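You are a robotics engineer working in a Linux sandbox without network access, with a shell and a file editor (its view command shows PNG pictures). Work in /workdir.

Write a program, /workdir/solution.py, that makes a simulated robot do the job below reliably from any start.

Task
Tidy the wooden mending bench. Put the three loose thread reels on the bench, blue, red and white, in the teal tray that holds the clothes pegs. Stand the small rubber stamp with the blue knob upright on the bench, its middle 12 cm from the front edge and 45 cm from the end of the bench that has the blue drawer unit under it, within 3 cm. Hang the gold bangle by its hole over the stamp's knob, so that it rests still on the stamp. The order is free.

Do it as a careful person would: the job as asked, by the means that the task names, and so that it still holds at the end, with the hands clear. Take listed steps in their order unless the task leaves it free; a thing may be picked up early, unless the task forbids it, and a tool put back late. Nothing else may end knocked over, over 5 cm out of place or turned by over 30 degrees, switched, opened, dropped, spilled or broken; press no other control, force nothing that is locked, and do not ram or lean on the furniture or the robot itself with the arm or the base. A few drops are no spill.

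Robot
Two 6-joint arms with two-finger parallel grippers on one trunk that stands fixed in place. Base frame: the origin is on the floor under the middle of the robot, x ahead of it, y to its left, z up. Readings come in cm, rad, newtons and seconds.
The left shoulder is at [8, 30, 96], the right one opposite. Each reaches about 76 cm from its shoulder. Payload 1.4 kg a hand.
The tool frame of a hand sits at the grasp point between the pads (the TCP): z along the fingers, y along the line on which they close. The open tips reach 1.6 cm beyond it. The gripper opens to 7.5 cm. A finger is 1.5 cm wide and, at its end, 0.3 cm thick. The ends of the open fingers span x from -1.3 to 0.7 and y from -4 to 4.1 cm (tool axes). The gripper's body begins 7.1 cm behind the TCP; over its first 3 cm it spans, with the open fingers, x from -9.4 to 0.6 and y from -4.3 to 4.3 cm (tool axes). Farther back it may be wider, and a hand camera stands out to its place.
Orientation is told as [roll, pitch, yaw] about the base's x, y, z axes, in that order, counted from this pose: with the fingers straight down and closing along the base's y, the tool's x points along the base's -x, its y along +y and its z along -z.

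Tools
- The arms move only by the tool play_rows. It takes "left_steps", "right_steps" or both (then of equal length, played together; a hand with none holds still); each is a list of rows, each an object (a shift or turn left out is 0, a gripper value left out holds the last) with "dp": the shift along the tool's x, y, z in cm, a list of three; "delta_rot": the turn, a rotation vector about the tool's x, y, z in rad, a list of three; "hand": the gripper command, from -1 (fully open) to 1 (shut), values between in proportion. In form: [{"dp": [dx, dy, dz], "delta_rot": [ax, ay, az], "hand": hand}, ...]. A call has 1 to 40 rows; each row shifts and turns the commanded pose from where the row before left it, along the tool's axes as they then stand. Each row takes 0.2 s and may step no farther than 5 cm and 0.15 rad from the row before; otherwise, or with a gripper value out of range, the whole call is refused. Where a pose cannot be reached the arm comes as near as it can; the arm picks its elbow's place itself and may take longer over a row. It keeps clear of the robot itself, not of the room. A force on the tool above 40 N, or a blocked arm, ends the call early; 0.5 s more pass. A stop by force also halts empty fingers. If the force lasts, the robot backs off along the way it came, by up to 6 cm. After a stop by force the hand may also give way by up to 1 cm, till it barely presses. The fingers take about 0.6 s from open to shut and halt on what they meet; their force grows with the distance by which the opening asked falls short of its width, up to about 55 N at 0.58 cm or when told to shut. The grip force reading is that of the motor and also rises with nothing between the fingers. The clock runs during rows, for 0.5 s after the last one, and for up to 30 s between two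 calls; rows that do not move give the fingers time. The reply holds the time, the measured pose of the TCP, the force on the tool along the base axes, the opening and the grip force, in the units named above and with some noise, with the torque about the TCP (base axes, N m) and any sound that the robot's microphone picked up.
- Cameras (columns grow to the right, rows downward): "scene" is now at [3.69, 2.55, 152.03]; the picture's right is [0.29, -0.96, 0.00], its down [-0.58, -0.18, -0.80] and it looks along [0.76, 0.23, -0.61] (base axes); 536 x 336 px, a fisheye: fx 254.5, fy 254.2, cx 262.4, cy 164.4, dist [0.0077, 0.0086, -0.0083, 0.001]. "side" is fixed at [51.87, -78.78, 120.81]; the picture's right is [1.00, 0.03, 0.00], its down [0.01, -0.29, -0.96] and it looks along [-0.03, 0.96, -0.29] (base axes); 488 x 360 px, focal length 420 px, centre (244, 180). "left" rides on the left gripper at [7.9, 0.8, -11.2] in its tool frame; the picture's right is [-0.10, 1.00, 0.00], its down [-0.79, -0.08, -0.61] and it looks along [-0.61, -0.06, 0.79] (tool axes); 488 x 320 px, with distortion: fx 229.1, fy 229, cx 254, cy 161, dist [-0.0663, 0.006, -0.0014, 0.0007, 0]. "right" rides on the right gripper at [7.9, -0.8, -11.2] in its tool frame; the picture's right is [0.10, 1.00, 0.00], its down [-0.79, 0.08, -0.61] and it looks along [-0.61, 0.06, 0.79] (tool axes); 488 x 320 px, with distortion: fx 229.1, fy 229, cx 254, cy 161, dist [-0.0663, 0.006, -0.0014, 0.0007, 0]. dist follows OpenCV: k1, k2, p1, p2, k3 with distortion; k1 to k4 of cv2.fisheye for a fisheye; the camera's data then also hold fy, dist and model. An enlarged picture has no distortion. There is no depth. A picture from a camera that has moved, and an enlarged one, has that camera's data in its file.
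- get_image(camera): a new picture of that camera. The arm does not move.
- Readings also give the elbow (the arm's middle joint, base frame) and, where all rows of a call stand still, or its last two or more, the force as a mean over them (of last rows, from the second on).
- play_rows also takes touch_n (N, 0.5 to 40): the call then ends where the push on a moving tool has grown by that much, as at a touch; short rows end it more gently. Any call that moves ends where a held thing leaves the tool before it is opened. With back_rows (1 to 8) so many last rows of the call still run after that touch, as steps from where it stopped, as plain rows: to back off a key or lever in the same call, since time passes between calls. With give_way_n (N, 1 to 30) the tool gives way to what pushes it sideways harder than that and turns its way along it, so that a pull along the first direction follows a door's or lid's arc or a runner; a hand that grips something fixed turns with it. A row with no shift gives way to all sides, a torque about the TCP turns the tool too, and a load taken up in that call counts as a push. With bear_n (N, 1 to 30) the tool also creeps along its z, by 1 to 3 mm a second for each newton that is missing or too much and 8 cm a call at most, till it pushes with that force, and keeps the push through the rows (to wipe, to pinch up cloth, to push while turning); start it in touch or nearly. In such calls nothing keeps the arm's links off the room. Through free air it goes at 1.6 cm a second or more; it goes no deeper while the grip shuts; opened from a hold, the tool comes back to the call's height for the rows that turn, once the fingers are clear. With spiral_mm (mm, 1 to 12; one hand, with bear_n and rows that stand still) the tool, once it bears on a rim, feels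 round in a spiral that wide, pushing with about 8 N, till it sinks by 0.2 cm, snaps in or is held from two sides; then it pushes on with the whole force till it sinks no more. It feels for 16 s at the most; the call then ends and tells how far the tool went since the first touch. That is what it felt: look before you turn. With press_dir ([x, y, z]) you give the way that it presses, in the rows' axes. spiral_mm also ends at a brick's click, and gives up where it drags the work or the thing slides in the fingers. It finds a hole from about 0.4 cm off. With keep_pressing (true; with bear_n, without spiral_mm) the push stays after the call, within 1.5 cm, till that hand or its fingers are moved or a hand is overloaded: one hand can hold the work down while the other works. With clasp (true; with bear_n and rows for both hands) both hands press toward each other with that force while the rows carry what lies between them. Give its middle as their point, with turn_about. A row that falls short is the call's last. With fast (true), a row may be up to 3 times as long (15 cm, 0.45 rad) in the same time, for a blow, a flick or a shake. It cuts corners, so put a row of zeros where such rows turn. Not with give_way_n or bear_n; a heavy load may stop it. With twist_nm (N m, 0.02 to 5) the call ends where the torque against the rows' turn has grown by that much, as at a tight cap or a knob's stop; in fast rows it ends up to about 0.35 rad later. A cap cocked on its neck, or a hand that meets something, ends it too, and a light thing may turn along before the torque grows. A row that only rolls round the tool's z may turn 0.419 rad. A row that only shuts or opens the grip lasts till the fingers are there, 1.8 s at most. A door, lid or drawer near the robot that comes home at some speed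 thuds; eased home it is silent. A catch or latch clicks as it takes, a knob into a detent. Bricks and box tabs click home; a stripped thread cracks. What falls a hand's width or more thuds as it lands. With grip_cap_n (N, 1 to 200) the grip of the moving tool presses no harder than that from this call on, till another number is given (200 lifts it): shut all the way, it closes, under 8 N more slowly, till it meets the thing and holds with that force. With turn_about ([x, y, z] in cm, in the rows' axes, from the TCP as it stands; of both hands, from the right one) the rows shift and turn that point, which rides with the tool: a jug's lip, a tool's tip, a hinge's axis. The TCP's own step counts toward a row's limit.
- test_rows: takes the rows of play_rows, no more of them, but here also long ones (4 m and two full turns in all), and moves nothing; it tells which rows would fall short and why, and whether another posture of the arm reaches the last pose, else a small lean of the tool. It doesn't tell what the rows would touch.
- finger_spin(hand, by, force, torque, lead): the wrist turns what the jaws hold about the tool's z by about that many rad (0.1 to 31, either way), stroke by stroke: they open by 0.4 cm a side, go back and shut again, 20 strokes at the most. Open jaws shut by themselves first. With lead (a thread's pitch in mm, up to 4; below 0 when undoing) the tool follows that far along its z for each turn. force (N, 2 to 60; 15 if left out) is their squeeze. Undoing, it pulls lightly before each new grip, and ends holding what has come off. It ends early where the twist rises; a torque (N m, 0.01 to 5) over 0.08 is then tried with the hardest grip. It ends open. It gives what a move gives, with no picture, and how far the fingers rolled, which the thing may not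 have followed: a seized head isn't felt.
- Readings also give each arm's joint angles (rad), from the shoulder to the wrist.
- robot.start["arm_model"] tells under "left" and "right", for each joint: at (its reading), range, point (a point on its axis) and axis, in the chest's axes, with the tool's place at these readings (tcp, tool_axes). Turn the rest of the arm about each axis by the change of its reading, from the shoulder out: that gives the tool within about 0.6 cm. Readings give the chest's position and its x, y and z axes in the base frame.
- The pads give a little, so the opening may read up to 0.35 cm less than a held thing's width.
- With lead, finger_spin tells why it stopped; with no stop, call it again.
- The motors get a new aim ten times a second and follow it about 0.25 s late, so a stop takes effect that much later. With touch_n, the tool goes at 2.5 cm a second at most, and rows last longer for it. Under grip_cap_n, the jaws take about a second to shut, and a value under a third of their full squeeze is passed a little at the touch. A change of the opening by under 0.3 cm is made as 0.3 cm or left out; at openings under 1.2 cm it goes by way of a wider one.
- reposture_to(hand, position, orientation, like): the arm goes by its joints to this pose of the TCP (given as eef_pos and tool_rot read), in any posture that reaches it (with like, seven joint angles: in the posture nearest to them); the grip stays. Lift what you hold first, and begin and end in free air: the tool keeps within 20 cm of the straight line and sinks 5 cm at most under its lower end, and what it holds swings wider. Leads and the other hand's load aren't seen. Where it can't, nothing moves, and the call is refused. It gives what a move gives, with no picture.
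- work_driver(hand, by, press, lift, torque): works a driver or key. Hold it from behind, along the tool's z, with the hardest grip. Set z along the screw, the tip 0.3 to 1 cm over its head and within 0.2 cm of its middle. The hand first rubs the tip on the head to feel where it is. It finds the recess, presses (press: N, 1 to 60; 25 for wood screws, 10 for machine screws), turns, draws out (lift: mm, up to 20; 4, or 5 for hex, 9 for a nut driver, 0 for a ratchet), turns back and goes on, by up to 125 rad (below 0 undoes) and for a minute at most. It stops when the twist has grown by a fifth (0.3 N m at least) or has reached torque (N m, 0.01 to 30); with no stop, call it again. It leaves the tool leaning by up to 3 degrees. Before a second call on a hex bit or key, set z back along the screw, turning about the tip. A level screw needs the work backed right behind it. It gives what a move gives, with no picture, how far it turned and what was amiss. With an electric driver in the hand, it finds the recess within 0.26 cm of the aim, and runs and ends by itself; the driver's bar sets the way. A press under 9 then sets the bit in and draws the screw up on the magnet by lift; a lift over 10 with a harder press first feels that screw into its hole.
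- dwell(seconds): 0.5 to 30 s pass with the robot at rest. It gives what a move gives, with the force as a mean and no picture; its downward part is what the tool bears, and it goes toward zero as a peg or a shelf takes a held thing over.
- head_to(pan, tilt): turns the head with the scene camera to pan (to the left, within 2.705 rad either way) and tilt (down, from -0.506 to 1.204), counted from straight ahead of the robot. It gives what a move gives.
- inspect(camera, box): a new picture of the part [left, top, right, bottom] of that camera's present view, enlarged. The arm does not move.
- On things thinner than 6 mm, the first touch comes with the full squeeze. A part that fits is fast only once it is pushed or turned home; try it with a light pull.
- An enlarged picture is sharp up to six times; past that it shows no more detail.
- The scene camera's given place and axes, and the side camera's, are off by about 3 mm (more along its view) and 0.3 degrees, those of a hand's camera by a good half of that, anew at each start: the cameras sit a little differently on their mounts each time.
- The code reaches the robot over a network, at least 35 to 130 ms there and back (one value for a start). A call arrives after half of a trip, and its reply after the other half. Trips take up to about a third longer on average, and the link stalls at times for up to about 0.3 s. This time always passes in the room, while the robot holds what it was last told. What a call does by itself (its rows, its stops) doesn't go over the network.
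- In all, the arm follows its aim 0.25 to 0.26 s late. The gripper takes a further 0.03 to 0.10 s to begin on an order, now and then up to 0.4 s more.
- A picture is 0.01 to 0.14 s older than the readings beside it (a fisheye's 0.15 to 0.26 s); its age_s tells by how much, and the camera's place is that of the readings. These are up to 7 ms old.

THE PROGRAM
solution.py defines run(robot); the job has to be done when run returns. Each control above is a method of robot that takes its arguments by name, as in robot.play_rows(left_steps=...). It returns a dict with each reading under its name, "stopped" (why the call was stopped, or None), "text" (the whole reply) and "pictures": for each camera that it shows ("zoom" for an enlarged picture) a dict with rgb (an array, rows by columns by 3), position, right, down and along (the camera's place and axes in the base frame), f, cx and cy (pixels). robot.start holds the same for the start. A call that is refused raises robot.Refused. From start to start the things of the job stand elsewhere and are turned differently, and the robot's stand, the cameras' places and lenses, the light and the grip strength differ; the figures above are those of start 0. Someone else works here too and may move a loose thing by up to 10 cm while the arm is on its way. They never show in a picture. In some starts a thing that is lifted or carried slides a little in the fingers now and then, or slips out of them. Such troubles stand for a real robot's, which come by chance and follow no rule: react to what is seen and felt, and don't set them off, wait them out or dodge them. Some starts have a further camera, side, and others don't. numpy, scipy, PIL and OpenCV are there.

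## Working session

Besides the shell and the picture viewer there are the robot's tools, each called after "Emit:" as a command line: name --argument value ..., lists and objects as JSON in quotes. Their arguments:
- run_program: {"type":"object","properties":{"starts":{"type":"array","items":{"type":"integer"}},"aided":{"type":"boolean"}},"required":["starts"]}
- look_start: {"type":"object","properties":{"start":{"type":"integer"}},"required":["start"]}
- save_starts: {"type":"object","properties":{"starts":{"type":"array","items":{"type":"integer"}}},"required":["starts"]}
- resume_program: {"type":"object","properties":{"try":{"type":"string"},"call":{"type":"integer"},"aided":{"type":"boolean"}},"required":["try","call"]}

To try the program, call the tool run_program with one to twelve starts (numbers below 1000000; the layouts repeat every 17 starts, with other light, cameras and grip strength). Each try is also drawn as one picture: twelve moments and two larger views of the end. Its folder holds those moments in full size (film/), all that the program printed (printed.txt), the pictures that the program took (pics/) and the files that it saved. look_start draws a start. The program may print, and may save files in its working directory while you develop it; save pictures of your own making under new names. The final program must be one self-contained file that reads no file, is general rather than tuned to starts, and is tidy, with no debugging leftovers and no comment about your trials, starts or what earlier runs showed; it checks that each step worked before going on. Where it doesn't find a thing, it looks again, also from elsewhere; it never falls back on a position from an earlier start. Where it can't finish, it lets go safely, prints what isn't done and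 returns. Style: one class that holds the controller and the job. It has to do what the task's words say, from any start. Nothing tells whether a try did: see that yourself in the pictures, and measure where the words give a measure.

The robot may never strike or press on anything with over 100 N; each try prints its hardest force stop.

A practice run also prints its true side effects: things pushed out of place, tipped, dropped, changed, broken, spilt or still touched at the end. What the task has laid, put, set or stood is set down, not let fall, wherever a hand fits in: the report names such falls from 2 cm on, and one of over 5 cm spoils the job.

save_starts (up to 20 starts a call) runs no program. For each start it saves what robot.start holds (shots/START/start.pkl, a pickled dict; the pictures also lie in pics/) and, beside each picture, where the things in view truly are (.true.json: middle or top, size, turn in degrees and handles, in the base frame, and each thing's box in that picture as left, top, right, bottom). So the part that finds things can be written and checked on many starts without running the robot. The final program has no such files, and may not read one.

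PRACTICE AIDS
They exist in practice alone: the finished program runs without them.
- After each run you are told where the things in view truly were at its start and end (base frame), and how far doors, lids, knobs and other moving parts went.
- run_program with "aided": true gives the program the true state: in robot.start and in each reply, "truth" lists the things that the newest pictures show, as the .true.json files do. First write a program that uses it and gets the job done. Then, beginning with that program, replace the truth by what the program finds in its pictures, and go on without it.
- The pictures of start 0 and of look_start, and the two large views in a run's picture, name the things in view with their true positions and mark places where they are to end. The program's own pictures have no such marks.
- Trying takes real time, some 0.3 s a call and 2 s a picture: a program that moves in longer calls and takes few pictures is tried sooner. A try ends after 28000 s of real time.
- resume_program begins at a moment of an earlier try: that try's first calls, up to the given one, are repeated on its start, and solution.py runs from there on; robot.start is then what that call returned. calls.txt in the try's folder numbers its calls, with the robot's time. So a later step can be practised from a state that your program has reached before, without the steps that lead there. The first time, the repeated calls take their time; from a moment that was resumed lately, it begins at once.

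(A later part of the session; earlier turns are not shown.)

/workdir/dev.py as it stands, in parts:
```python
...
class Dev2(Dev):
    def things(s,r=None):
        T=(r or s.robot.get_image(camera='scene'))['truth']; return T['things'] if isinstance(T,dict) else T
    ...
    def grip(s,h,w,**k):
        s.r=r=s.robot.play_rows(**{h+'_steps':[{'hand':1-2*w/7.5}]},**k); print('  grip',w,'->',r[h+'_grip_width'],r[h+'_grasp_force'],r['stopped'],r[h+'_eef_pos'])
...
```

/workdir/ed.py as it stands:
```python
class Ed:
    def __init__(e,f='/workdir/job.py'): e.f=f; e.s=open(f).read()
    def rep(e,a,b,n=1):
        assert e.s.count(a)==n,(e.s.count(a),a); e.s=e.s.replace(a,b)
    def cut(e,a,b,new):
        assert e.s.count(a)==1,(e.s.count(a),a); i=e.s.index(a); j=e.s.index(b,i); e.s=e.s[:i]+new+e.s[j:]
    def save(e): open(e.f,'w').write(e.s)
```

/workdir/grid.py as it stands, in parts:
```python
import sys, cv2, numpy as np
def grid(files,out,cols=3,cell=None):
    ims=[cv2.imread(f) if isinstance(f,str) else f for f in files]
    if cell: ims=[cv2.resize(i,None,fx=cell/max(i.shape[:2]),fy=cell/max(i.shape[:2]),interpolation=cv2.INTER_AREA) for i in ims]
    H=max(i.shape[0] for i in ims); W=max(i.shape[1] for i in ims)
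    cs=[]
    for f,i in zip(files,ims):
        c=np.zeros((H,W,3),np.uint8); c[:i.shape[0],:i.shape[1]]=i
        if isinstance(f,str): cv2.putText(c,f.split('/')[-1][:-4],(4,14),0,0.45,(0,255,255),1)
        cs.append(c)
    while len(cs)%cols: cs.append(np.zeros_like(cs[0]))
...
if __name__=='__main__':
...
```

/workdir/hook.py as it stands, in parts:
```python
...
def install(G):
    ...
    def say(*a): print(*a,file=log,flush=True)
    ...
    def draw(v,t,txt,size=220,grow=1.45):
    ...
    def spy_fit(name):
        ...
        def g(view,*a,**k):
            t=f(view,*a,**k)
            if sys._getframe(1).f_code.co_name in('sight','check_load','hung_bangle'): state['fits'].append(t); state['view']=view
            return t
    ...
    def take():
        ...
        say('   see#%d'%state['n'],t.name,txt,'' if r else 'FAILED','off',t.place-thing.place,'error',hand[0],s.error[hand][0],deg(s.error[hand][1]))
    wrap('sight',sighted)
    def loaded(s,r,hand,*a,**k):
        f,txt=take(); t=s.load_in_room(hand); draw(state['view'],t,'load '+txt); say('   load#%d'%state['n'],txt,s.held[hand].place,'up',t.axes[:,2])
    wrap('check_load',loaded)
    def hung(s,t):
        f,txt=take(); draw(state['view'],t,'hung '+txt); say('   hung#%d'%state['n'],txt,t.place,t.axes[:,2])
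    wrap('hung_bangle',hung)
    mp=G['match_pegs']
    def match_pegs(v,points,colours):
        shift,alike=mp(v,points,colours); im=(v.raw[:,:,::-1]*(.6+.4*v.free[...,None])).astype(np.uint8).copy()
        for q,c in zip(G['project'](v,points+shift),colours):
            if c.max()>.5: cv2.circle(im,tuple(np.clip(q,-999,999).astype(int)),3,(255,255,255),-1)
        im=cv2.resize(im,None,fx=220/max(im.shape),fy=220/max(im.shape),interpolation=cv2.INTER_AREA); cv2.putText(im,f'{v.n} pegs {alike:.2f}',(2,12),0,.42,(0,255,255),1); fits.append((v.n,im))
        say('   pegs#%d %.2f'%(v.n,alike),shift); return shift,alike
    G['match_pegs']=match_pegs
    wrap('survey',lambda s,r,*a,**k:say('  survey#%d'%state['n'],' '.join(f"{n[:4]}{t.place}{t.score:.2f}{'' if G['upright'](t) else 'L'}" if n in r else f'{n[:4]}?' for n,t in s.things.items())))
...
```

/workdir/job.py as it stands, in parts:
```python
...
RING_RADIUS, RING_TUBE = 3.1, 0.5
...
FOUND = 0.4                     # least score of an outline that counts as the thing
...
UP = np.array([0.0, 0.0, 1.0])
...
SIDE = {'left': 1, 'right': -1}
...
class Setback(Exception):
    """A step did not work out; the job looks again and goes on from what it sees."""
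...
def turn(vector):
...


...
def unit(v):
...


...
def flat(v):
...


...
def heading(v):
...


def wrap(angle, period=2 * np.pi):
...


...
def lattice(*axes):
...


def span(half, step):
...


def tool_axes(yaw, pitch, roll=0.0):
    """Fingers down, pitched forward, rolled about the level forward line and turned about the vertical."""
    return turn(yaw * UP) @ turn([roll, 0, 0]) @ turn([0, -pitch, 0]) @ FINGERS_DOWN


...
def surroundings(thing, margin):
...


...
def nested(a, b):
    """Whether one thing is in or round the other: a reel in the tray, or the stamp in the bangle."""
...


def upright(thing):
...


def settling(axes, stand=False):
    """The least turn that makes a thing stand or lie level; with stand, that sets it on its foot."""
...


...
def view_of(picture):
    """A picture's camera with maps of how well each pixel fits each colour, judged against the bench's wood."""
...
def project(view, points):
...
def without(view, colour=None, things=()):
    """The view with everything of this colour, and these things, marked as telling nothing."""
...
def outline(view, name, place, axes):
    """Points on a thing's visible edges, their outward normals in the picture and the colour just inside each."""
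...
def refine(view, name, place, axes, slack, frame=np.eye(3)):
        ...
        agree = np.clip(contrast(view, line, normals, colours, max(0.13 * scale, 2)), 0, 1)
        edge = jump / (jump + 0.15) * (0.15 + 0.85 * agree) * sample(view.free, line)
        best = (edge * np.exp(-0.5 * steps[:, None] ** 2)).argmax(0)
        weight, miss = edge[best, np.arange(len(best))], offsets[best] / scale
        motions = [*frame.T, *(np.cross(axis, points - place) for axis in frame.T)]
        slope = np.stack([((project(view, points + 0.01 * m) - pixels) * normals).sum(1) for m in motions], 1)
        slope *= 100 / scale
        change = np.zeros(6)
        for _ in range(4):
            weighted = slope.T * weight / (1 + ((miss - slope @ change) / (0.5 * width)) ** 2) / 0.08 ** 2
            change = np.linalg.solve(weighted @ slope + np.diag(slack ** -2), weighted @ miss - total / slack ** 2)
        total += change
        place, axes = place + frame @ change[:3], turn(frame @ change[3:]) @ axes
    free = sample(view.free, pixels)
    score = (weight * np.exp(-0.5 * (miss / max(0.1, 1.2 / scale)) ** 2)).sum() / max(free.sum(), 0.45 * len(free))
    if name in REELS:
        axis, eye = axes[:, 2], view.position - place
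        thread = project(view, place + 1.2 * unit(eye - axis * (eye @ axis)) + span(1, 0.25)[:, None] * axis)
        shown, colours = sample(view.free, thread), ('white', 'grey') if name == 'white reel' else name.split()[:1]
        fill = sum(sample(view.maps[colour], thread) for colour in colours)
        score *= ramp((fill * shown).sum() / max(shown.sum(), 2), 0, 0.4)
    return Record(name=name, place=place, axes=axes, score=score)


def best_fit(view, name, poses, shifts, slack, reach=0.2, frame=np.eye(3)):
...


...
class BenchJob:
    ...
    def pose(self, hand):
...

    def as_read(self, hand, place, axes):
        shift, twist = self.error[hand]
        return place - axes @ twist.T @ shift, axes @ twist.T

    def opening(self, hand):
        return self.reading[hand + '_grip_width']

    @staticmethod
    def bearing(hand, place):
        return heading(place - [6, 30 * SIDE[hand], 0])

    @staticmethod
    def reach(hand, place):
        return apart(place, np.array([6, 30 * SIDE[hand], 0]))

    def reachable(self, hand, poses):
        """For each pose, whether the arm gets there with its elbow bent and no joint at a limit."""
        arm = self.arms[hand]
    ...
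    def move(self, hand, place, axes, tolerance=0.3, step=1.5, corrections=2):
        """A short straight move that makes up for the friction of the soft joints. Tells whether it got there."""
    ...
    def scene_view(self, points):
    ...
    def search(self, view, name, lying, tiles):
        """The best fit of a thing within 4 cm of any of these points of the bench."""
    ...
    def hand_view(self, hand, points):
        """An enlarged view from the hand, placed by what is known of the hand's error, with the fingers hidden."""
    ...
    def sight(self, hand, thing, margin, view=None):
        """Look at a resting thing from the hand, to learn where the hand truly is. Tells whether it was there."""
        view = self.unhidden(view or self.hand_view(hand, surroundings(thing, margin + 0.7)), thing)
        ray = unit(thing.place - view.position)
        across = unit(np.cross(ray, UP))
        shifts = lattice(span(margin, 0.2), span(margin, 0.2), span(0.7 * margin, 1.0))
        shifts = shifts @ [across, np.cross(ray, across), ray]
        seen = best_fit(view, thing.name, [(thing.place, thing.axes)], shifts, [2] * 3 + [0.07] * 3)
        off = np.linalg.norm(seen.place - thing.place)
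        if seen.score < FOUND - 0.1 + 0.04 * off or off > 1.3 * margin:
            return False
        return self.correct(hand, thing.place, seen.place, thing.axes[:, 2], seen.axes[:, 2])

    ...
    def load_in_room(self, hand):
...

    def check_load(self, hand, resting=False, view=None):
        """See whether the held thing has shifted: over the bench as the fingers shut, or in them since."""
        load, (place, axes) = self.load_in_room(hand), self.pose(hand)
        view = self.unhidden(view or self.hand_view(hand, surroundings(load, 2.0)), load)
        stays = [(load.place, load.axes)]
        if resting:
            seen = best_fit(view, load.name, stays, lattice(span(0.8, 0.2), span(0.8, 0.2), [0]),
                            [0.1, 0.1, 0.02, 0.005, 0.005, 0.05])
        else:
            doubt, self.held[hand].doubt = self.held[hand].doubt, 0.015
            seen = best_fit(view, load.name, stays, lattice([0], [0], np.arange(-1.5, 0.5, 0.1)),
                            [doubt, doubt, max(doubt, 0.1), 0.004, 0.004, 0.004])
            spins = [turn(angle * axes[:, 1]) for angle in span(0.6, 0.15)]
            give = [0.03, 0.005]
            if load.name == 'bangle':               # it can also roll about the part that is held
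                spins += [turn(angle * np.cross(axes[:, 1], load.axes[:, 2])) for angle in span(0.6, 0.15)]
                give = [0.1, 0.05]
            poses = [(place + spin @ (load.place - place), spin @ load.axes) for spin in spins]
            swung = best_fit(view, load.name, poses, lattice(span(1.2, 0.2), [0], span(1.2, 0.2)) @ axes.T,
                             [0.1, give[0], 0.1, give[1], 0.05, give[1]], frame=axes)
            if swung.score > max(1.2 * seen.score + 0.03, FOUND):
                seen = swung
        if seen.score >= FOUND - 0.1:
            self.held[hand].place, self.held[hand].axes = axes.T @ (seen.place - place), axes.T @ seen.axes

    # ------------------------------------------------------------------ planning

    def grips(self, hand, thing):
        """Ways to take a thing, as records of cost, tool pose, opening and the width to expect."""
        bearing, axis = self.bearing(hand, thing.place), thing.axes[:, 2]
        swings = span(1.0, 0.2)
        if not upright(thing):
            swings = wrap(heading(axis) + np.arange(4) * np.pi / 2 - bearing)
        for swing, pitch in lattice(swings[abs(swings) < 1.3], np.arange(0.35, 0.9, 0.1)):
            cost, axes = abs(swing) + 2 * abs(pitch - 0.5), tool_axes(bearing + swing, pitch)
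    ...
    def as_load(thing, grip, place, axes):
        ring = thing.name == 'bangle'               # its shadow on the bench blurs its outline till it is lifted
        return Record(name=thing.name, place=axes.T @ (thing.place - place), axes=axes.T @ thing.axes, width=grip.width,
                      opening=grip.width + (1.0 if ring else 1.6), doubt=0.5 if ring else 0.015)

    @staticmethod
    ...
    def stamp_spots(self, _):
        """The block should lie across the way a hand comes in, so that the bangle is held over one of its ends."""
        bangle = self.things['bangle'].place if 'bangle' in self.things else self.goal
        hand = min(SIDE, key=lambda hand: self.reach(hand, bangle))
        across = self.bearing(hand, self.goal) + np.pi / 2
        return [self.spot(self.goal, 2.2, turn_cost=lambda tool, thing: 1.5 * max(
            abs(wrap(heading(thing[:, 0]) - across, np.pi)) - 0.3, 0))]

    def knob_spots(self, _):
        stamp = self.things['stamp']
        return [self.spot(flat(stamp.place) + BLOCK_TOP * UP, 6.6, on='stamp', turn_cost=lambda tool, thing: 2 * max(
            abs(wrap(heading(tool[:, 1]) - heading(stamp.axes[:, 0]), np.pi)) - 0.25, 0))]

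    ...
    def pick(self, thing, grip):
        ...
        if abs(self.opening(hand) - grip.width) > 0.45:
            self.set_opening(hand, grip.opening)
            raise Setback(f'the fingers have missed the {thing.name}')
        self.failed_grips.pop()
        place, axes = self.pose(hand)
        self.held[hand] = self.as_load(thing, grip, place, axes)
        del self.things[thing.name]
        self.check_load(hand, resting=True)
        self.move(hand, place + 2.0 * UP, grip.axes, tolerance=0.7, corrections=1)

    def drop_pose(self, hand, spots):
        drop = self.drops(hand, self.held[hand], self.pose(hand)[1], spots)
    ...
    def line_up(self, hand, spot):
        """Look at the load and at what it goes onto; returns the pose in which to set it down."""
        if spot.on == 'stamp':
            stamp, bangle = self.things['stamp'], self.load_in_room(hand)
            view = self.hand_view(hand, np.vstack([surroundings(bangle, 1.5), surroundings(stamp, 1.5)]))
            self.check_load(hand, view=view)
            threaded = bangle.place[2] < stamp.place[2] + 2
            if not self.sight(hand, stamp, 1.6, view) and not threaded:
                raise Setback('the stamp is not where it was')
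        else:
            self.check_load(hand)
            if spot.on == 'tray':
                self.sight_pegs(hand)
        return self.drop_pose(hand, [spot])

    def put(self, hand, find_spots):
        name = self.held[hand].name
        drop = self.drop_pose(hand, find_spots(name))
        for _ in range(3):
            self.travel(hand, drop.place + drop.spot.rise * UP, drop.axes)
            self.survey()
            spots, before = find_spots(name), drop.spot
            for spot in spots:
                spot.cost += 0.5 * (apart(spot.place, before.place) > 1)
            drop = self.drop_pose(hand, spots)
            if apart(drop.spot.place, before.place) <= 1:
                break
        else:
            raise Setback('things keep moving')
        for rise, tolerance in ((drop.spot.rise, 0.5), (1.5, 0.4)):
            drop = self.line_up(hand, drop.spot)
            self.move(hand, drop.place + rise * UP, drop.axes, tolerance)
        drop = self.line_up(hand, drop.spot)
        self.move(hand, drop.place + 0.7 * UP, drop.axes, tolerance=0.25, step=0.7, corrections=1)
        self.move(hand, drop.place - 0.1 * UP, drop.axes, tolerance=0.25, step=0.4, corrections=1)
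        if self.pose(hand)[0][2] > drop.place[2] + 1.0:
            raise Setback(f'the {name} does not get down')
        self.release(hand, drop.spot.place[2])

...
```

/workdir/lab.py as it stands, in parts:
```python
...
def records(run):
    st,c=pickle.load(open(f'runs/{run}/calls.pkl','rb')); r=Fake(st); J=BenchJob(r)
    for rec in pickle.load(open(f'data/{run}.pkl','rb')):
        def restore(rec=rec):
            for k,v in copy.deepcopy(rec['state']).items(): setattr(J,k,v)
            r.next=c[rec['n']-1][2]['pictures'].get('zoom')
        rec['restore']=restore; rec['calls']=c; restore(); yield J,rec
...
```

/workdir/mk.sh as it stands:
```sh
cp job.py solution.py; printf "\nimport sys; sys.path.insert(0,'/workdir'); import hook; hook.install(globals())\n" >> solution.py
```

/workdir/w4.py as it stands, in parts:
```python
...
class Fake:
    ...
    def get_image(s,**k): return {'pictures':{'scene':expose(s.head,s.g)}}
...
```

View /workdir/v/a.png

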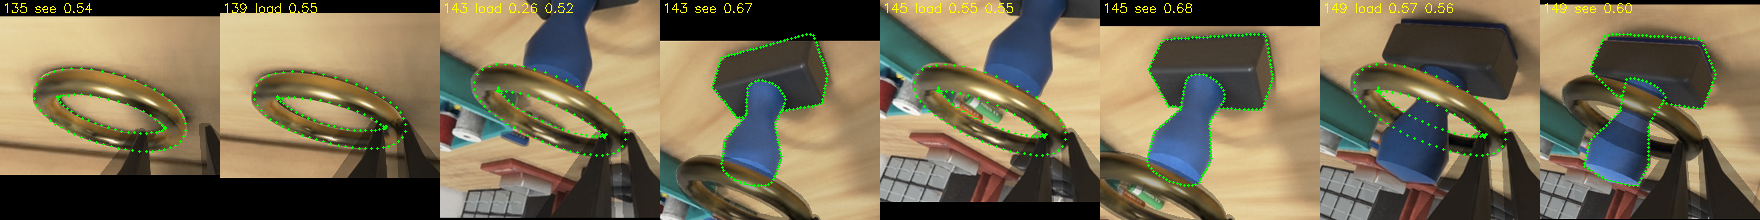

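View /workdir/v/b.png

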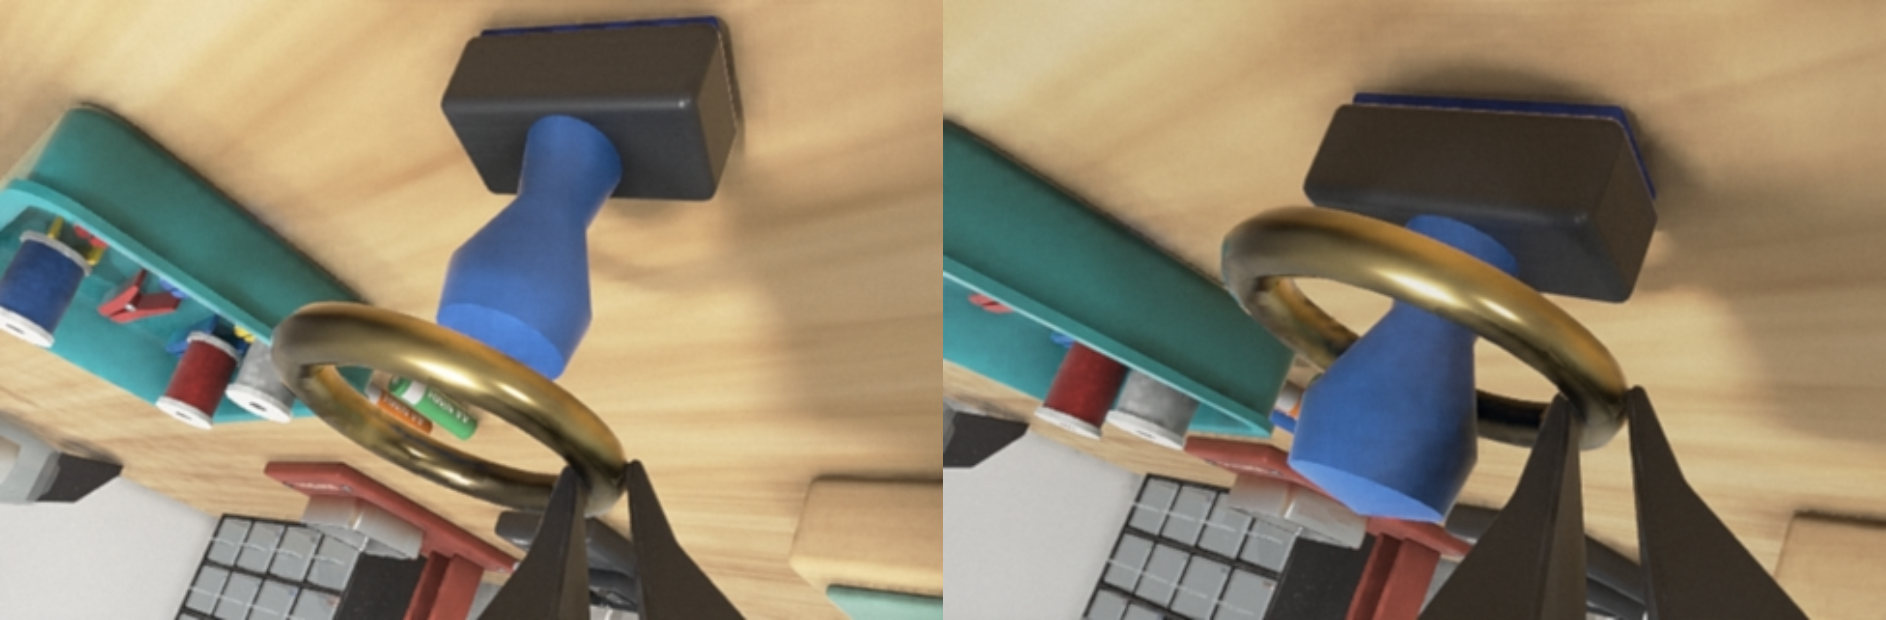

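```bash
cd /workdir && cat > d2.py <<'EOF'
import glob,re,numpy as np,json
np.set_printoptions(precision=2,suppress=True)
vec=lambda s:np.array([float(x) for x in s.split()])
for f in sorted(glob.glob('runs/01[1237]_start*/log.txt')):
    L=open(f).read().split('\n')
    idx=[i for i,l in enumerate(L) if l.startswith('PLAN') and 'bangle' in l]
    if not idx: continue
    loads=[];out=None
    for l in L[idx[0]:]:
        if 'load#' in l: loads.append(vec(re.findall(r'\[([^\]]*)\]',l)[0]))
        if l.startswith('   drop'): d=[vec(x) for x in re.findall(r'\[([^\]]*)\]',l)]
        if 'PLAN' in l: loads=[]
        if 'hung#' in l and loads: hung=vec(re.findall(r'\[([^\]]*)\]',l)[0]); out=1
        if out and 'survey' in l:
            m=re.search(r'stam\[([^\]]*)\]',l); st=vec(m.group(1)); break
    if not out: continue
    back=-d[2]*[1,1,0]; back/=np.linalg.norm(back); grip=(d[1]+1.1*d[2]-d[0])*[1,1,0]; grip/=np.linalg.norm(grip)
    off=hung-st
    print(f[5:-8].ljust(12),'first',loads[0],'last',loads[-1],'dz %.2f'%(loads[-1][2]-loads[0][2]),'back %.2f grip %.2f z %.1f'%(off@back,off@grip,hung[2]))
s=set()
for f in glob.glob('shots/*/*scene*.true.json')+glob.glob('shots/*/pics/*scene*.true.json'):
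    for t in json.load(open(f))['things']:
        if t['name']=='bangle': s.add((tuple(t['size']),t['centre'][2]))
print(s)
EOF
python3 d2.py
```

```text
011_start12  first [ 0.42 -2.74  2.32] last [ 0.37 -2.79  2.22] dz -0.10 back -1.75 grip -0.89 z 87.8
011_start13  first [ 0.51 -3.01  2.36] last [ 0.49 -3.03  2.31] dz -0.05 back -0.27 grip -0.19 z 88.4
011_start14  first [ 0.95 -2.66  1.92] last [ 0.91 -2.68  1.86] dz -0.06 back 0.07 grip -0.18 z 89.0
011_start15  first [ 0.96 -2.58  2.09] last [ 0.76 -2.93  2.6 ] dz 0.51 back 0.50 grip -0.05 z 89.0
011_start18  first [0.84 2.96 2.24] last [0.79 3.   2.15] dz -0.09 back -0.01 grip 0.02 z 89.0
011_start19  first [ 0.83 -2.72  2.04] last [ 0.81 -2.76  1.96] dz -0.08 back -0.34 grip -0.21 z 89.0
011_start20  first [ 0.42 -2.85  1.96] last [ 0.4  -2.88  1.9 ] dz -0.06 back 0.14 grip -0.06 z 89.0
011_start21  first [ 0.1  -2.86  2.64] last [ 0.1  -2.86  2.63] dz -0.01 back -0.07 grip -0.15 z 89.0
012_start22  first [ 0.87 -3.15  2.31] last [ 0.84 -3.17  2.26] dz -0.05 back 0.11 grip 0.02 z 89.0
012_start23  first [ 0.71 -3.03  2.3 ] last [ 0.72 -3.03  2.31] dz 0.01 back 0.22 grip 0.24 z 89.0
012_start24  first [ 0.46 -2.98  2.26] last [ 0.43 -3.01  2.2 ] dz -0.06 back 0.06 grip -0.13 z 89.0
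012_start25  first [ 0.79 -2.48  1.97] last [ 0.76 -2.51  1.91] dz -0.06 back -1.03 grip -1.42 z 88.4
012_start26  first [ 0.57 -2.67  2.34] last [ 0.55 -2.71  2.28] dz -0.06 back -0.01 grip -0.39 z 89.0
012_start27  first [ 0.42 -2.57  2.06] last [ 0.4  -2.62  1.98] dz -0.08 back -0.25 grip -0.20 z 89.0
012_start29  first [ 0.51 -2.73  2.05] last [ 0.46 -2.76  1.96] dz -0.09 back -0.33 grip -0.54 z 89.0
012_start30  first [ 0.37 -3.21  2.43] last [ 0.32 -3.23  2.37] dz -0.06 back 0.03 grip -0.00 z 89.0
012_start31  first [ 0.66 -3.11  2.4 ] last [ 0.62 -3.13  2.35] dz -0.05 back 0.07 grip 0.04 z 89.0
012_start32  first [ 0.42 -2.79  2.15] last [ 0.37 -2.82  2.06] dz -0.09 back -0.18 grip -0.18 z 89.0
012_start34  first [ 0.67 -3.09  2.1 ] last [ 0.79 -3.16  2.72] dz 0.62 back 0.43 grip 0.43 z 89.0
012_start35  first [ 0.82 -2.81  2.02] last [ 0.74 -2.86  1.89] dz -0.13 back -0.47 grip -0.21 z 89.0
017_start36  first [ 0.72 -2.84  1.92] last [ 0.49 -3.04  2.65] dz 0.73 back 0.49 grip 0.10 z 89.0
017_start38  first [ 0.61 -2.99  2.57] last [ 0.51 -3.15  2.77] dz 0.20 back -0.04 grip -0.09 z 89.0
017_start39  first [ 0.67 -3.19  2.42] last [ 0.63 -3.19  2.39] dz -0.03 back 0.24 grip 0.10 z 89.0
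017_start40  first [ 0.81 -3.13  2.29] last [ 0.63 -3.25  2.8 ] dz 0.51 back 0.70 grip 0.34 z 89.0
017_start41  first [ 0.58 -2.79  2.28] last [ 0.29 -3.19  3.22] dz 0.94 back 1.14 grip 1.20 z 88.4
017_start42  first [ 0.92 -2.6   1.88] last [ 0.83 -2.8   2.14] dz 0.26 back -0.07 grip -0.11 z 89.0
017_start43  first [ 0.62 -2.79  2.04] last [ 0.6  -3.01  2.36] dz 0.32 back 0.11 grip -0.07 z 89.0
017_start44  first [ 0.68 -2.76  2.5 ] last [ 0.62 -2.88  2.68] dz 0.18 back -0.08 grip -0.03 z 89.0
017_start46  first [ 0.51 -2.9   2.43] last [ 0.68 -2.66  2.03] dz -0.40 back -0.75 grip -0.55 z 89.0
017_start47  first [ 0.65 -2.79  2.37] last [ 0.59 -2.84  2.55] dz 0.18 back 0.23 grip 0.10 z 89.0
017_start48  first [ 0.82 -2.72  2.11] last [ 0.99 -2.87  2.95] dz 0.84 back 1.14 grip 0.63 z 88.4
{((7.5, 7.6, 1.3), 86.5)}
```

```bash
cd /workdir && ls data | head -40 | tr '\n' ' '; cat u2.py | head -40; (python3 replay.py job_v5 runs/017_start3[689] runs/017_start4[01] > /tmp/r1.txt 2>&1 &  python3 replay.py job_v5 runs/017_start4[234678] > /tmp/r2.txt 2>&1; wait); cat /tmp/r1.txt /tmp/r2.txt
```

```text
012_start22.pkl 012_start23.pkl 012_start24.pkl 012_start25.pkl 012_start26.pkl 012_start27.pkl 012_start29.pkl 012_start30.pkl 012_start31.pkl 012_start32.pkl 012_start34.pkl 012_start35.pkl ref.pk # offline: redo every recorded sighting, load check and survey with the present code
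from lab import *
import sys,time
for run in RUNS[int(sys.argv[1])::2]:
    first={}; low=[]; 
    for J,rec in records(run):
        for h,l in J.held.items(): J.things.pop(l.name,None); l.doubt=.015
        for t in J.things.values(): t.score=getattr(t,'score',0)
        if rec['kind']=='sight':
            hand,thing,m=rec['args'][:3]; sc=[]; bf=job.best_fit
            def spy(*a,**k): t=bf(*a,**k); sc.append(t.score); return t
            job.best_fit=spy; ok=J.sight(hand,thing,m); job.best_fit=bf
            d=np.linalg.norm(J.error[hand][0]-rec['after']['error'][hand][0])
            if ok!=rec['result'] or d>.25 or (ok and sc[0]<.45): print(run,rec['n'],'sight',thing.name,ok,'was',rec['result'],'%.2f d=%.2f'%(sc[0],d))
        elif rec['kind']=='survey':
            c=rec['calls']; n=rec['n']
            J.head=view_of([x for x in c[:n] if x[0]=='get_image'][-1][2]['pictures']['scene'])
            if 'inspect'!=c[n-1][0]: continue
            full=all(apart(J.pose(h)[0],np.array([25,44*SIDE[h],0]))<6 for h in SIDE)
            if 'white reel' in J.things and J.things['white reel'].place[1]<-40: J.things['white reel']=Record(name='white reel',place=J.first_seen['white reel'][0]+[0,12,0],axes=np.eye(3),score=.6)
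            if J.things.get('bangle') and 'stamp' in J.things and nested(J.things['bangle'],J.things['stamp']):
                Z=[c[n-1][2]['pictures']['zoom'],c[n][2]['pictures']['zoom']]; J.robot.inspect=lambda **k:{'pictures':{'zoom':Z.pop(0) if len(Z)>1 else Z[0]}}
            t0=time.time(); f=J.survey(full); J.robot.__dict__.pop('inspect',None)
            ch=[(k,J.things[k].place,round(float(J.things[k].score),2),upright(J.things[k])) for k in f if k not in rec['after']['things'] or apart(J.things[k].place,rec['after']['things'][k].place)>.7]
            if ch or (full and len(f)<6): print(run,n,'survey',full,'missing',set(SOLIDS)-f,ch,'%.1fs'%(time.time()-t0))
            if full: low.append(min((round(float(J.things[k].score),2),k) for k in f))
    print(run,'lowest',min(low),flush=True)
Setback: the white reel is not where it was.
The blue reel is in the tray.
The red reel is in the tray.
The white reel is in the tray.
The stamp is standing in its place.
The bangle is resting on the stamp.
runs/017_start36 58 160 160
The blue reel is in the tray.
The red reel is in the tray.
The white reel is in the tray.
The stamp is standing in its place.
The bangle is resting on the stamp.
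runs/017_start38 54 155 155
The blue reel is in the tray.
The red reel is in the tray.
The white reel is in the tray.
The stamp is standing in its place.
The bangle is resting on the stamp.
runs/017_start39 54 155 155
The blue reel is in the tray.
The red reel is in the tray.
The white reel is in the tray.
The stamp is standing in its place.
The bangle is resting on the stamp.
runs/017_start40 54 152 152
Setback: the bangle is not where it was.
The blue reel is in the tray.
The red reel is in the tray.
The white reel is in the tray.
The stamp is standing in its place.
The bangle is resting on the stamp.
runs/017_start41 83 221 221
The blue reel is in the tray.
The red reel is in the tray.
The white reel is in the tray.
The stamp is standing in its place.
The bangle is resting on the stamp.
runs/017_start42 54 154 154
The blue reel is in the tray.
The red reel is in the tray.
The white reel is in the tray.
The stamp is standing in its place.
The bangle is resting on the stamp.
runs/017_start43 54 158 158
The blue reel is in the tray.
The red reel is in the tray.
The white reel is in the tray.
The stamp is standing in its place.
The bangle is resting on the stamp.
runs/017_start44 54 152 152
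The blue reel is in the tray.
The red reel is in the tray.
The white reel is in the tray.
The stamp is standing in its place.
The bangle is resting on the stamp.
runs/017_start46 54 151 151
The blue reel is in the tray.
The red reel is in the tray.
The white reel is in the tray.
The stamp is standing in its place.
The bangle is resting on the stamp.
runs/017_start47 54 154 154
Setback: the bangle is not where it was.
Setback: the bangle has been moved.
Setback: no way to take the stamp.
Setback: no way to take the stamp.
Setback: no way to take the stamp.
Setback: no way to take the stamp.
Setback: no way to take the stamp.
Setback: no way to take the stamp.
Setback: no way to take the stamp.
The blue reel is in the tray.
The red reel is in the tray.
The white reel is in the tray.
Not done: the stamp is not standing in its place.
Not done: the bangle is not resting on the stamp.
runs/017_start48 89 243 243
```

```bash
cd /workdir && cat lab.py; cat > d3.py <<'EOF'
from lab import *
import glob,sys
from grid import grid
ims=[]
for run in sorted(x[5:-4] for x in glob.glob('data/01*.pkl')):
    recs=pickle.load(open(f'data/{run}.pkl','rb')); st,c=pickle.load(open(f'runs/{run}/calls.pkl','rb'))
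    k=next(i for i,r in enumerate(recs) if r['kind']=='sight' and r['args'][1].name=='stamp' and any(l.name=='bangle' for l in r['state']['held'].values()))
    rec=recs[k]; hand=rec['args'][0]
    class Rb: start=st
    J=job.BenchJob(Rb); vars(J).update(rec['after'])
    n=rec['n']-1; pic=c[n-1][2]['pictures']['zoom']; assert c[n-1][1]['camera']=='scene'
    Rb.inspect=staticmethod(lambda **k:{'pictures':{'zoom':pic}}); J.robot=Rb; J.head=view_of([x for x in c[:n] if x[0]=='get_image'][-1][2]['pictures']['scene'])
    ring=J.load_in_room(hand); p,R=J.pose(hand); ray=unit(ring.place-p-R@[7.9,.8*SIDE[hand],-11.2])
    view=without(J.scene_view(surroundings(ring,2)),'blue')
    across=unit(np.cross(ray,UP)); frame=np.array([across,np.cross(ray,across),ray]).T
    f=best_fit(view,'bangle',[(ring.place,ring.axes)],span(2,.1)[:,None]*ray,[.05,.05,1,.01,.01,.01],frame=frame)
    g=best_fit(view,'bangle',[(ring.place,ring.axes)],lattice(span(1.6,.2),span(1.6,.2),[0]),[1,1,.001,.01,.01,.01])
    print(run,'ray',ray,'score %.2f'%f.score,'d',(f.place-ring.place)@frame,'free %.2f'%g.score,g.place-ring.place,'back %.2f'%((f.place-ring.place)@-unit(flat(R[:,2]))),flush=True)
    u=project(view,outline(view,'bangle',f.place,f.axes)[0]); size=200; s=size/max(np.ptp(u,axis=0)*1.7); o=(u.min(0)+u.max(0))/2-size/2/s
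    im=cv2.warpAffine((pic['rgb'][:,:,::-1]*(.7+.3*view.free[...,None])).astype(np.uint8),np.array([[s,0,-s*(o[0]-.5)-.5],[0,s,-s*(o[1]-.5)-.5]]),(size,size),flags=cv2.INTER_CUBIC)
    for q in (u-o)*s: cv2.circle(im,tuple(np.floor(q).astype(int)),1,(0,255,0),-1)
    cv2.putText(im,run[-7:],(2,12),0,.42,(0,255,255),1); ims.append(im)
grid(ims,'v/a.png',8,None)
EOF
python3 d3.py
```

```text
import pickle,copy,glob,numpy as np,cv2,job
from job import *
from grid import grid
np.set_printoptions(precision=2,suppress=True,linewidth=200)
class Fake:
    def __init__(s,start): s.start=start; s.next=None
    def inspect(s,**k): return {'pictures':{'zoom':s.next}}
def records(run):
    st,c=pickle.load(open(f'runs/{run}/calls.pkl','rb')); r=Fake(st); J=BenchJob(r)
    for rec in pickle.load(open(f'data/{run}.pkl','rb')):
        def restore(rec=rec):
            for k,v in copy.deepcopy(rec['state']).items(): setattr(J,k,v)
            r.next=c[rec['n']-1][2]['pictures'].get('zoom')
        rec['restore']=restore; rec['calls']=c; restore(); yield J,rec
RUNS=[f.split('/')[1][:-4] for f in sorted(glob.glob('data/0*.pkl'))]
def draw(J,v,t,txt,size=260,grow=1.3):
    u=project(v,outline(v,t.name,t.place,t.axes)[0]); k=size/max(np.ptp(u,axis=0)*grow); o=(u.min(0)+u.max(0))/2-size/2/k
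    raw=(J.robot.next['rgb'][:,:,::-1]*(.75+.25*v.free[...,None])).astype(np.uint8)
    im=cv2.warpAffine(raw,np.array([[k,0,-k*(o[0]-.5)-.5],[0,k,-k*(o[1]-.5)-.5]]),(size,size),flags=cv2.INTER_CUBIC)
    for q in (u-o)*k: cv2.circle(im,tuple(np.floor(q).astype(int)),1,(0,255,0),-1)
    cv2.putText(im,txt,(2,12),0,.42,(0,255,255),1); return im
012_start22 ray [ 0.44 -0.8  -0.41] score 0.66 d [0.05 0.05 0.13] free 0.66 [-0.17 -0.12 -0.  ] back -0.09
012_start23 ray [ 0.51 -0.75 -0.42] score 0.61 d [ 0.03  0.03 -0.21] free 0.61 [-0.13  0.16 -0.  ] back 0.21
012_start24 ray [ 0.43 -0.77 -0.47] score 0.70 d [ 0.04  0.05 -0.05] free 0.71 [-0.17  0.02 -0.  ] back 0.07
012_start25 ray [ 0.28 -0.86 -0.42] score 0.62 d [0.06 0.06 0.55] free 0.64 [-0.39 -0.52 -0.  ] back -0.47
012_start26 ray [ 0.7  -0.53 -0.49] score 0.66 d [0.05 0.05 0.36] free 0.67 [-0.06 -0.26 -0.  ] back -0.29
012_start27 ray [ 0.55 -0.69 -0.47] score 0.64 d [0.06 0.06 0.24] free 0.65 [-0.21 -0.21 -0.  ] back -0.19
012_start29 ray [ 0.4  -0.82 -0.4 ] score 0.70 d [0.06 0.07 0.29] free 0.71 [-0.21 -0.25 -0.  ] back -0.24
012_start30 ray [ 0.4  -0.86 -0.31] score 0.76 d [ 0.02  0.02 -0.01] free 0.76 [-0.06  0.01 -0.  ] back 0.02
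012_start31 ray [ 0.47 -0.82 -0.33] score 0.78 d [ 0.06  0.06 -0.11] free 0.78 [-0.2   0.06 -0.  ] back 0.13
012_start32 ray [ 0.61 -0.68 -0.41] score 0.72 d [0.08 0.08 0.14] free 0.75 [-0.21 -0.16 -0.  ] back -0.09
012_start34 ray [ 0.52 -0.69 -0.5 ] score 0.71 d [ 0.01  0.02 -0.71] free 0.71 [-0.13  0.49 -0.  ] back 0.62
012_start35 ray [ 0.34 -0.84 -0.42] score 0.70 d [0.07 0.07 0.47] free 0.72 [-0.33 -0.39 -0.  ] back -0.39
017_start36 ray [ 0.44 -0.76 -0.48] score 0.67 d [ 0.02  0.03 -0.61] free 0.68 [-0.13  0.44 -0.  ] back 0.55
017_start38 ray [ 0.37 -0.78 -0.5 ] score 0.70 d [0.01 0.03 0.04] free 0.71 [-0.08 -0.03 -0.  ] back -0.02
017_start39 ray [ 0.46 -0.82 -0.33] score 0.65 d [ 0.04  0.04 -0.07] free 0.65 [-0.21  0.01 -0.  ] back 0.08
017_start40 ray [ 0.52 -0.75 -0.41] score 0.66 d [ 0.06  0.06 -0.65] free 0.66 [-0.32  0.5   0.  ] back 0.62
017_start41 ray [ 0.46 -0.78 -0.42] score 0.72 d [ 0.03  0.04 -1.33] free 0.72 [-0.29  1.06  0.  ] back 1.23
017_start42 ray [ 0.25 -0.88 -0.42] score 0.67 d [0.07 0.08 0.11] free 0.69 [-0.39 -0.1  -0.  ] back -0.07
017_start43 ray [ 0.6  -0.69 -0.4 ] score 0.60 d [-0.02 -0.01 -0.04] free 0.60 [ 0.05  0.05 -0.  ] back 0.03
017_start44 ray [ 0.65 -0.59 -0.48] score 0.52 d [-0.02 -0.01 -0.26] free 0.53 [-0.03  0.18 -0.  ] back 0.23
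017_start46 ray [ 0.4  -0.82 -0.42] score 0.68 d [0.08 0.09 0.47] free 0.72 [-0.33 -0.39 -0.  ] back -0.39
017_start47 ray [ 0.53 -0.73 -0.42] score 0.71 d [ 0.04  0.04 -0.25] free 0.72 [-0.19  0.16 -0.  ] back 0.24
017_start48 ray [ 0.46 -0.81 -0.36] score 0.72 d [ 0.04  0.04 -0.48] free 0.72 [-0.23  0.38 -0.  ] back 0.46
```

View /workdir/v/a.png

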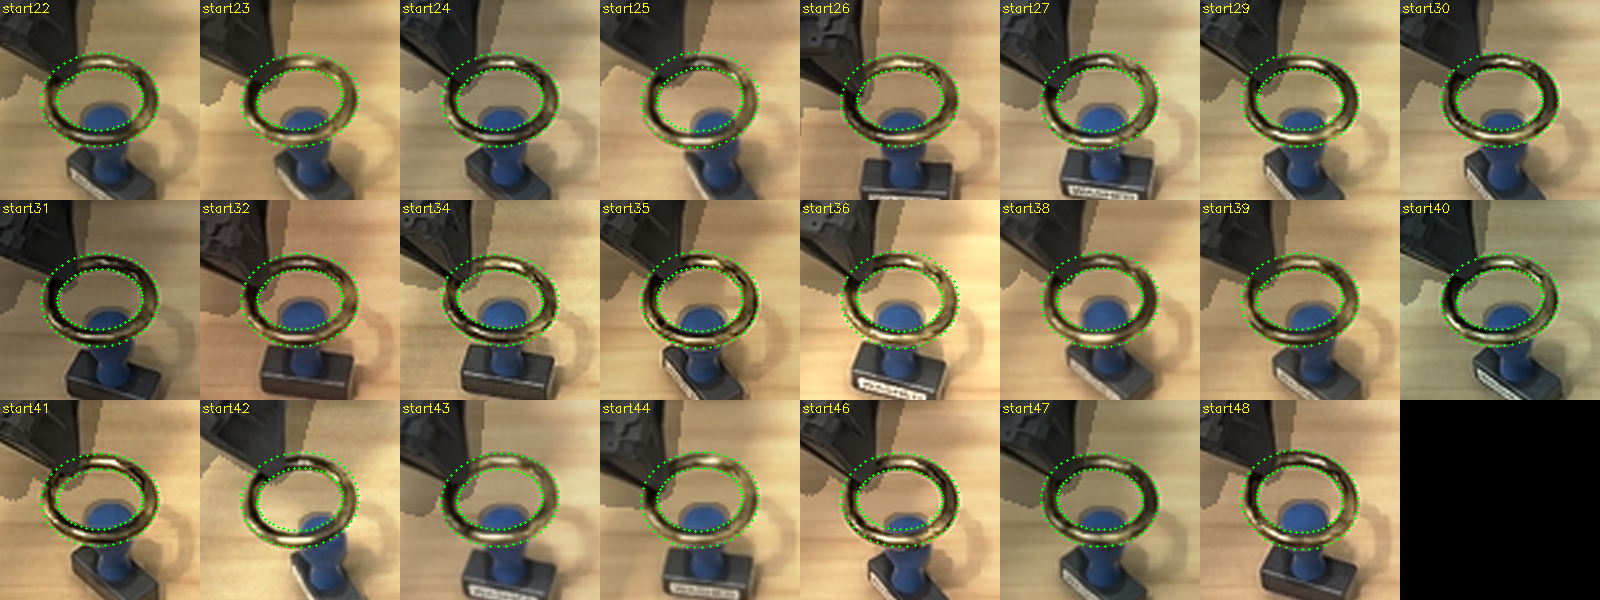

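```bash
cd /workdir && cat > e1.py <<'EOF'
from ed import Ed
e=Ed()
e.rep('''def tool_axes(yaw, pitch, roll=0.0):''','''def sight_axes(eye, place):
    """Two axes across the line of sight, and one along it."""
    ray = unit(place - eye)
    across = unit(np.cross(ray, UP))
    return np.array([across, np.cross(ray, across), ray]).T


def tool_axes(yaw, pitch, roll=0.0):''')
e.cut('''        ray = unit(thing.place - view.position)
''','''        seen = best_fit(view, thing.name, [(thing.place, thing.axes)], shifts, [2] * 3''','''        shifts = lattice(span(margin, 0.2), span(margin, 0.2), span(0.7 * margin, 1.0))
        shifts = shifts @ sight_axes(view.position, thing.place).T
''')
e.cut('''            doubt, self.held[hand].doubt''','''            poses = [(place + spin @ (load.place''','''            spins, slides = span(0.6, 0.15)[:, None], lattice([0], [0], np.arange(-1.5, 0.5, 0.1))
            if load.name == 'bangle':               # it can also roll about the part that is held
                seen = best_fit(view, load.name, stays, slides, [0.2, 0.2, 0.005, 0.004, 0.004, 0.004],
                                frame=sight_axes(view.position, load.place))
                spins, give = [*turn(spins * axes[:, 1]), *turn(spins * np.cross(axes[:, 1], load.axes[:, 2]))], 3
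            else:
                seen = best_fit(view, load.name, stays, slides, [0.015, 0.015, 0.1, 0.004, 0.004, 0.004])
                spins, give = turn(spins * axes[:, 1]), 1
''')
e.rep('''[0.1, give[0], 0.1, give[1], 0.05, give[1]], frame=axes)''','''[0.1, 0.03 * give, 0.1, 0.005 * give ** 2, 0.05, 0.005 * give ** 2], frame=axes)''')
e.rep('''    # ------------------------------------------------------------------ planning
''','''    def range_load(self, hand, eye):
        """The hand's camera at eye tells poorly how far off its load is; the scene camera sees that from the side."""
        load = self.load_in_room(hand)
        frame = sight_axes(eye, load.place)
        view = without(self.scene_view(surroundings(load, 2.5)), 'blue')
        seen = best_fit(view, load.name, [(load.place, load.axes)], span(1.8, 0.1)[:, None] * frame[:, 2],
                        [0.05, 0.05, 1, 0.01, 0.01, 0.01], frame=frame)
        if seen.score >= FOUND:
            self.held[hand].place += (seen.place - load.place) @ frame[:, 2] * frame[:, 2] @ self.pose(hand)[1]

    # ------------------------------------------------------------------ planning
''')
e.cut('''        ring = thing.name == 'bangle'               # its shadow''','''
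    @staticmethod
    def spot(''','''        return Record(name=thing.name, place=axes.T @ (thing.place - place), axes=axes.T @ thing.axes, width=grip.width,
                      opening=grip.width + (1.0 if thing.name == 'bangle' else 1.6))
''')
e.cut('''        """The block should lie across the way''','''        return [self.spot(self.goal, 2.2''','''        """The block should lie across the view of the hand that will bring the bangle."""
        bangle = self.things['bangle'].place if 'bangle' in self.things else self.goal
        hand = min(SIDE, key=lambda hand: self.reach(hand, bangle))
        across = self.bearing(hand, self.goal) + np.pi / 2 - 0.45 * SIDE[hand]
''')
e.rep('''    def knob_spots(self, _):
        stamp''','''    def knob_spots(self, _):
        """The bangle has least play along the block, so that is the way in which the hand should see best."""
        stamp''')
e.rep('''abs(wrap(heading(tool[:, 1]) - heading(stamp.axes[:, 0]), np.pi)) - 0.25, 0))]''','''abs(wrap(heading(tool[:, 2]) - heading(stamp.axes[:, 1]), np.pi)) - 0.25, 0))]''')
e.rep('''        self.move(hand, place + 2.0 * UP, grip.axes, tolerance=0.7, corrections=1)

''','''        if not self.threaded(hand):
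            self.move(hand, place + 2.0 * UP, grip.axes, tolerance=0.7, corrections=1)

    def threaded(self, hand):
        """Whether the load is round the stamp's knob."""
        load, stamp = self.load_in_room(hand), self.things.get('stamp')
        return stamp is not None and upright(stamp) and nested(load, stamp) and load.place[2] < stamp.place[2] + 4

    def unthread(self, hand):
        """Level the bangle about its highest point, centre it on the knob and draw it off straight up."""
        ring, (place, axes) = self.load_in_room(hand), self.pose(hand)
        top = ring.place + RING_RADIUS * unit(UP - ring.axes[2, 2] * ring.axes[:, 2])
        level = settling(ring.axes)
        self.move(hand, top + level @ (place - top) + 0.5 * UP, level @ axes, tolerance=0.5, step=0.5, corrections=1)
        spot, = self.knob_spots(ring.name)
        for rise in (1.5, spot.rise):
            self.look_at_knob(hand)
            ring, (place, axes) = self.load_in_room(hand), self.pose(hand)
            level = settling(ring.axes)
            self.move(hand, spot.place + (RING_TUBE + rise) * UP + level @ (place - ring.place), level @ axes, step=0.8)

    def look_at_knob(self, hand):
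        stamp = self.things['stamp']
        view = self.hand_view(hand, np.vstack([surroundings(self.load_in_room(hand), 1.5), surroundings(stamp, 1.5)]))
        self.check_load(hand, view=view)
        if not self.sight(hand, stamp, 1.6, view) and not self.threaded(hand):
            raise Setback('the stamp is not where it was')
        self.range_load(hand, view.position)

    def centred(self, hand):
        """Whether the bangle is so near the middle of the stamp's block that it will not tip off."""
        stamp = self.things['stamp']
        return (np.abs((self.load_in_room(hand).place - stamp.place) @ stamp.axes)[:2] < [0.22, 0.5]).all()

''')
e.cut('''            stamp, bangle = self.things['stamp'], self.load_in_room(hand)
''','''        else:
            self.check_load(hand)
''','''            self.look_at_knob(hand)
''')
e.rep('''        name = self.held[hand].name
        drop = self.drop_pose(hand, find_spots(name))
''','''        name = self.held[hand].name
        if self.threaded(hand):
            self.unthread(hand)
        drop = self.drop_pose(hand, find_spots(name))
''')
e.cut('''        self.move(hand, drop.place + 0.7 * UP''','''        if self.pose(hand)[0][2] > drop.place[2] + 1.0''','''        for _ in range(4):
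            self.move(hand, drop.place + 0.7 * UP, drop.axes, tolerance=0.25, step=0.7, corrections=1)
            self.move(hand, drop.place - 0.1 * UP, drop.axes, tolerance=0.25, step=0.4, corrections=1)
            if drop.spot.on != 'stamp':
                break
            drop = self.line_up(hand, drop.spot)
            if self.centred(hand):
                break
''')
e.save()
h=Ed('/workdir/hook.py')
h.rep("in('sight','check_load','hung_bangle')","in('sight','check_load','hung_bangle','range_load')")
h.rep("    mp=G['match_pegs']","""    def ranged(s,r,hand,eye):
        f,txt=take(); t=s.load_in_room(hand); draw(state['view'],f[-1],'range '+txt); st=s.things['stamp']; off=(t.place-st.place)@st.axes
        say('   range#%d'%state['n'],txt,s.held[hand].place,'off',off,'ray',G['unit'](t.place-eye)@st.axes)
        if 'truth' in s.robot.start:
            T=s.robot._r.get_image(camera='scene')['truth']; T=T['things'] if isinstance(T,dict) else T
            c={k:np.array(x['centre']) for x in T for k in ('bangle','stamp') if k in x['name']}
            if len(c)==2: say('   TRUE',txt,'believed',off,'true',(c['bangle']-c['stamp'])@st.axes,'err',(c['bangle']-c['stamp'])@st.axes-off)
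    wrap('range_load',ranged)
    import os
    if os.path.exists('/workdir/noreels.txt'):
        init=J.__init__
        def init2(s,r):
            init(s,r)
            for n in G['REELS']: s.tries[n]=99
        J.__init__=init2
    mp=G['match_pegs']""")
h.save()
EOF
python3 e1.py && python3 -c "import job" && awk 'length>120' job.py; touch noreels.txt; rm -f resume.txt; sh mk.sh; sed -n '/def check_load/,/def range_load/p' job.py
```

```text
    def check_load(self, hand, resting=False, view=None):
        """See whether the held thing has shifted: over the bench as the fingers shut, or in them since."""
        load, (place, axes) = self.load_in_room(hand), self.pose(hand)
        view = self.unhidden(view or self.hand_view(hand, surroundings(load, 2.0)), load)
        stays = [(load.place, load.axes)]
        if resting:
            seen = best_fit(view, load.name, stays, lattice(span(0.8, 0.2), span(0.8, 0.2), [0]),
                            [0.1, 0.1, 0.02, 0.005, 0.005, 0.05])
        else:
            spins, slides = span(0.6, 0.15)[:, None], lattice([0], [0], np.arange(-1.5, 0.5, 0.1))
            if load.name == 'bangle':               # it can also roll about the part that is held
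                seen = best_fit(view, load.name, stays, slides, [0.2, 0.2, 0.005, 0.004, 0.004, 0.004],
                                frame=sight_axes(view.position, load.place))
                spins, give = [*turn(spins * axes[:, 1]), *turn(spins * np.cross(axes[:, 1], load.axes[:, 2]))], 3
            else:
                seen = best_fit(view, load.name, stays, slides, [0.015, 0.015, 0.1, 0.004, 0.004, 0.004])
                spins, give = turn(spins * axes[:, 1]), 1
            poses = [(place + spin @ (load.place - place), spin @ load.axes) for spin in spins]
            swung = best_fit(view, load.name, poses, lattice(span(1.2, 0.2), [0], span(1.2, 0.2)) @ axes.T,
                             [0.1, 0.03 * give, 0.1, 0.005 * give ** 2, 0.05, 0.005 * give ** 2], frame=axes)
            if swung.score > max(1.2 * seen.score + 0.03, FOUND):
                seen = swung
        if seen.score >= FOUND - 0.1:
            self.held[hand].place, self.held[hand].axes = axes.T @ (seen.place - place), axes.T @ seen.axes

    def range_load(self, hand, eye):
```

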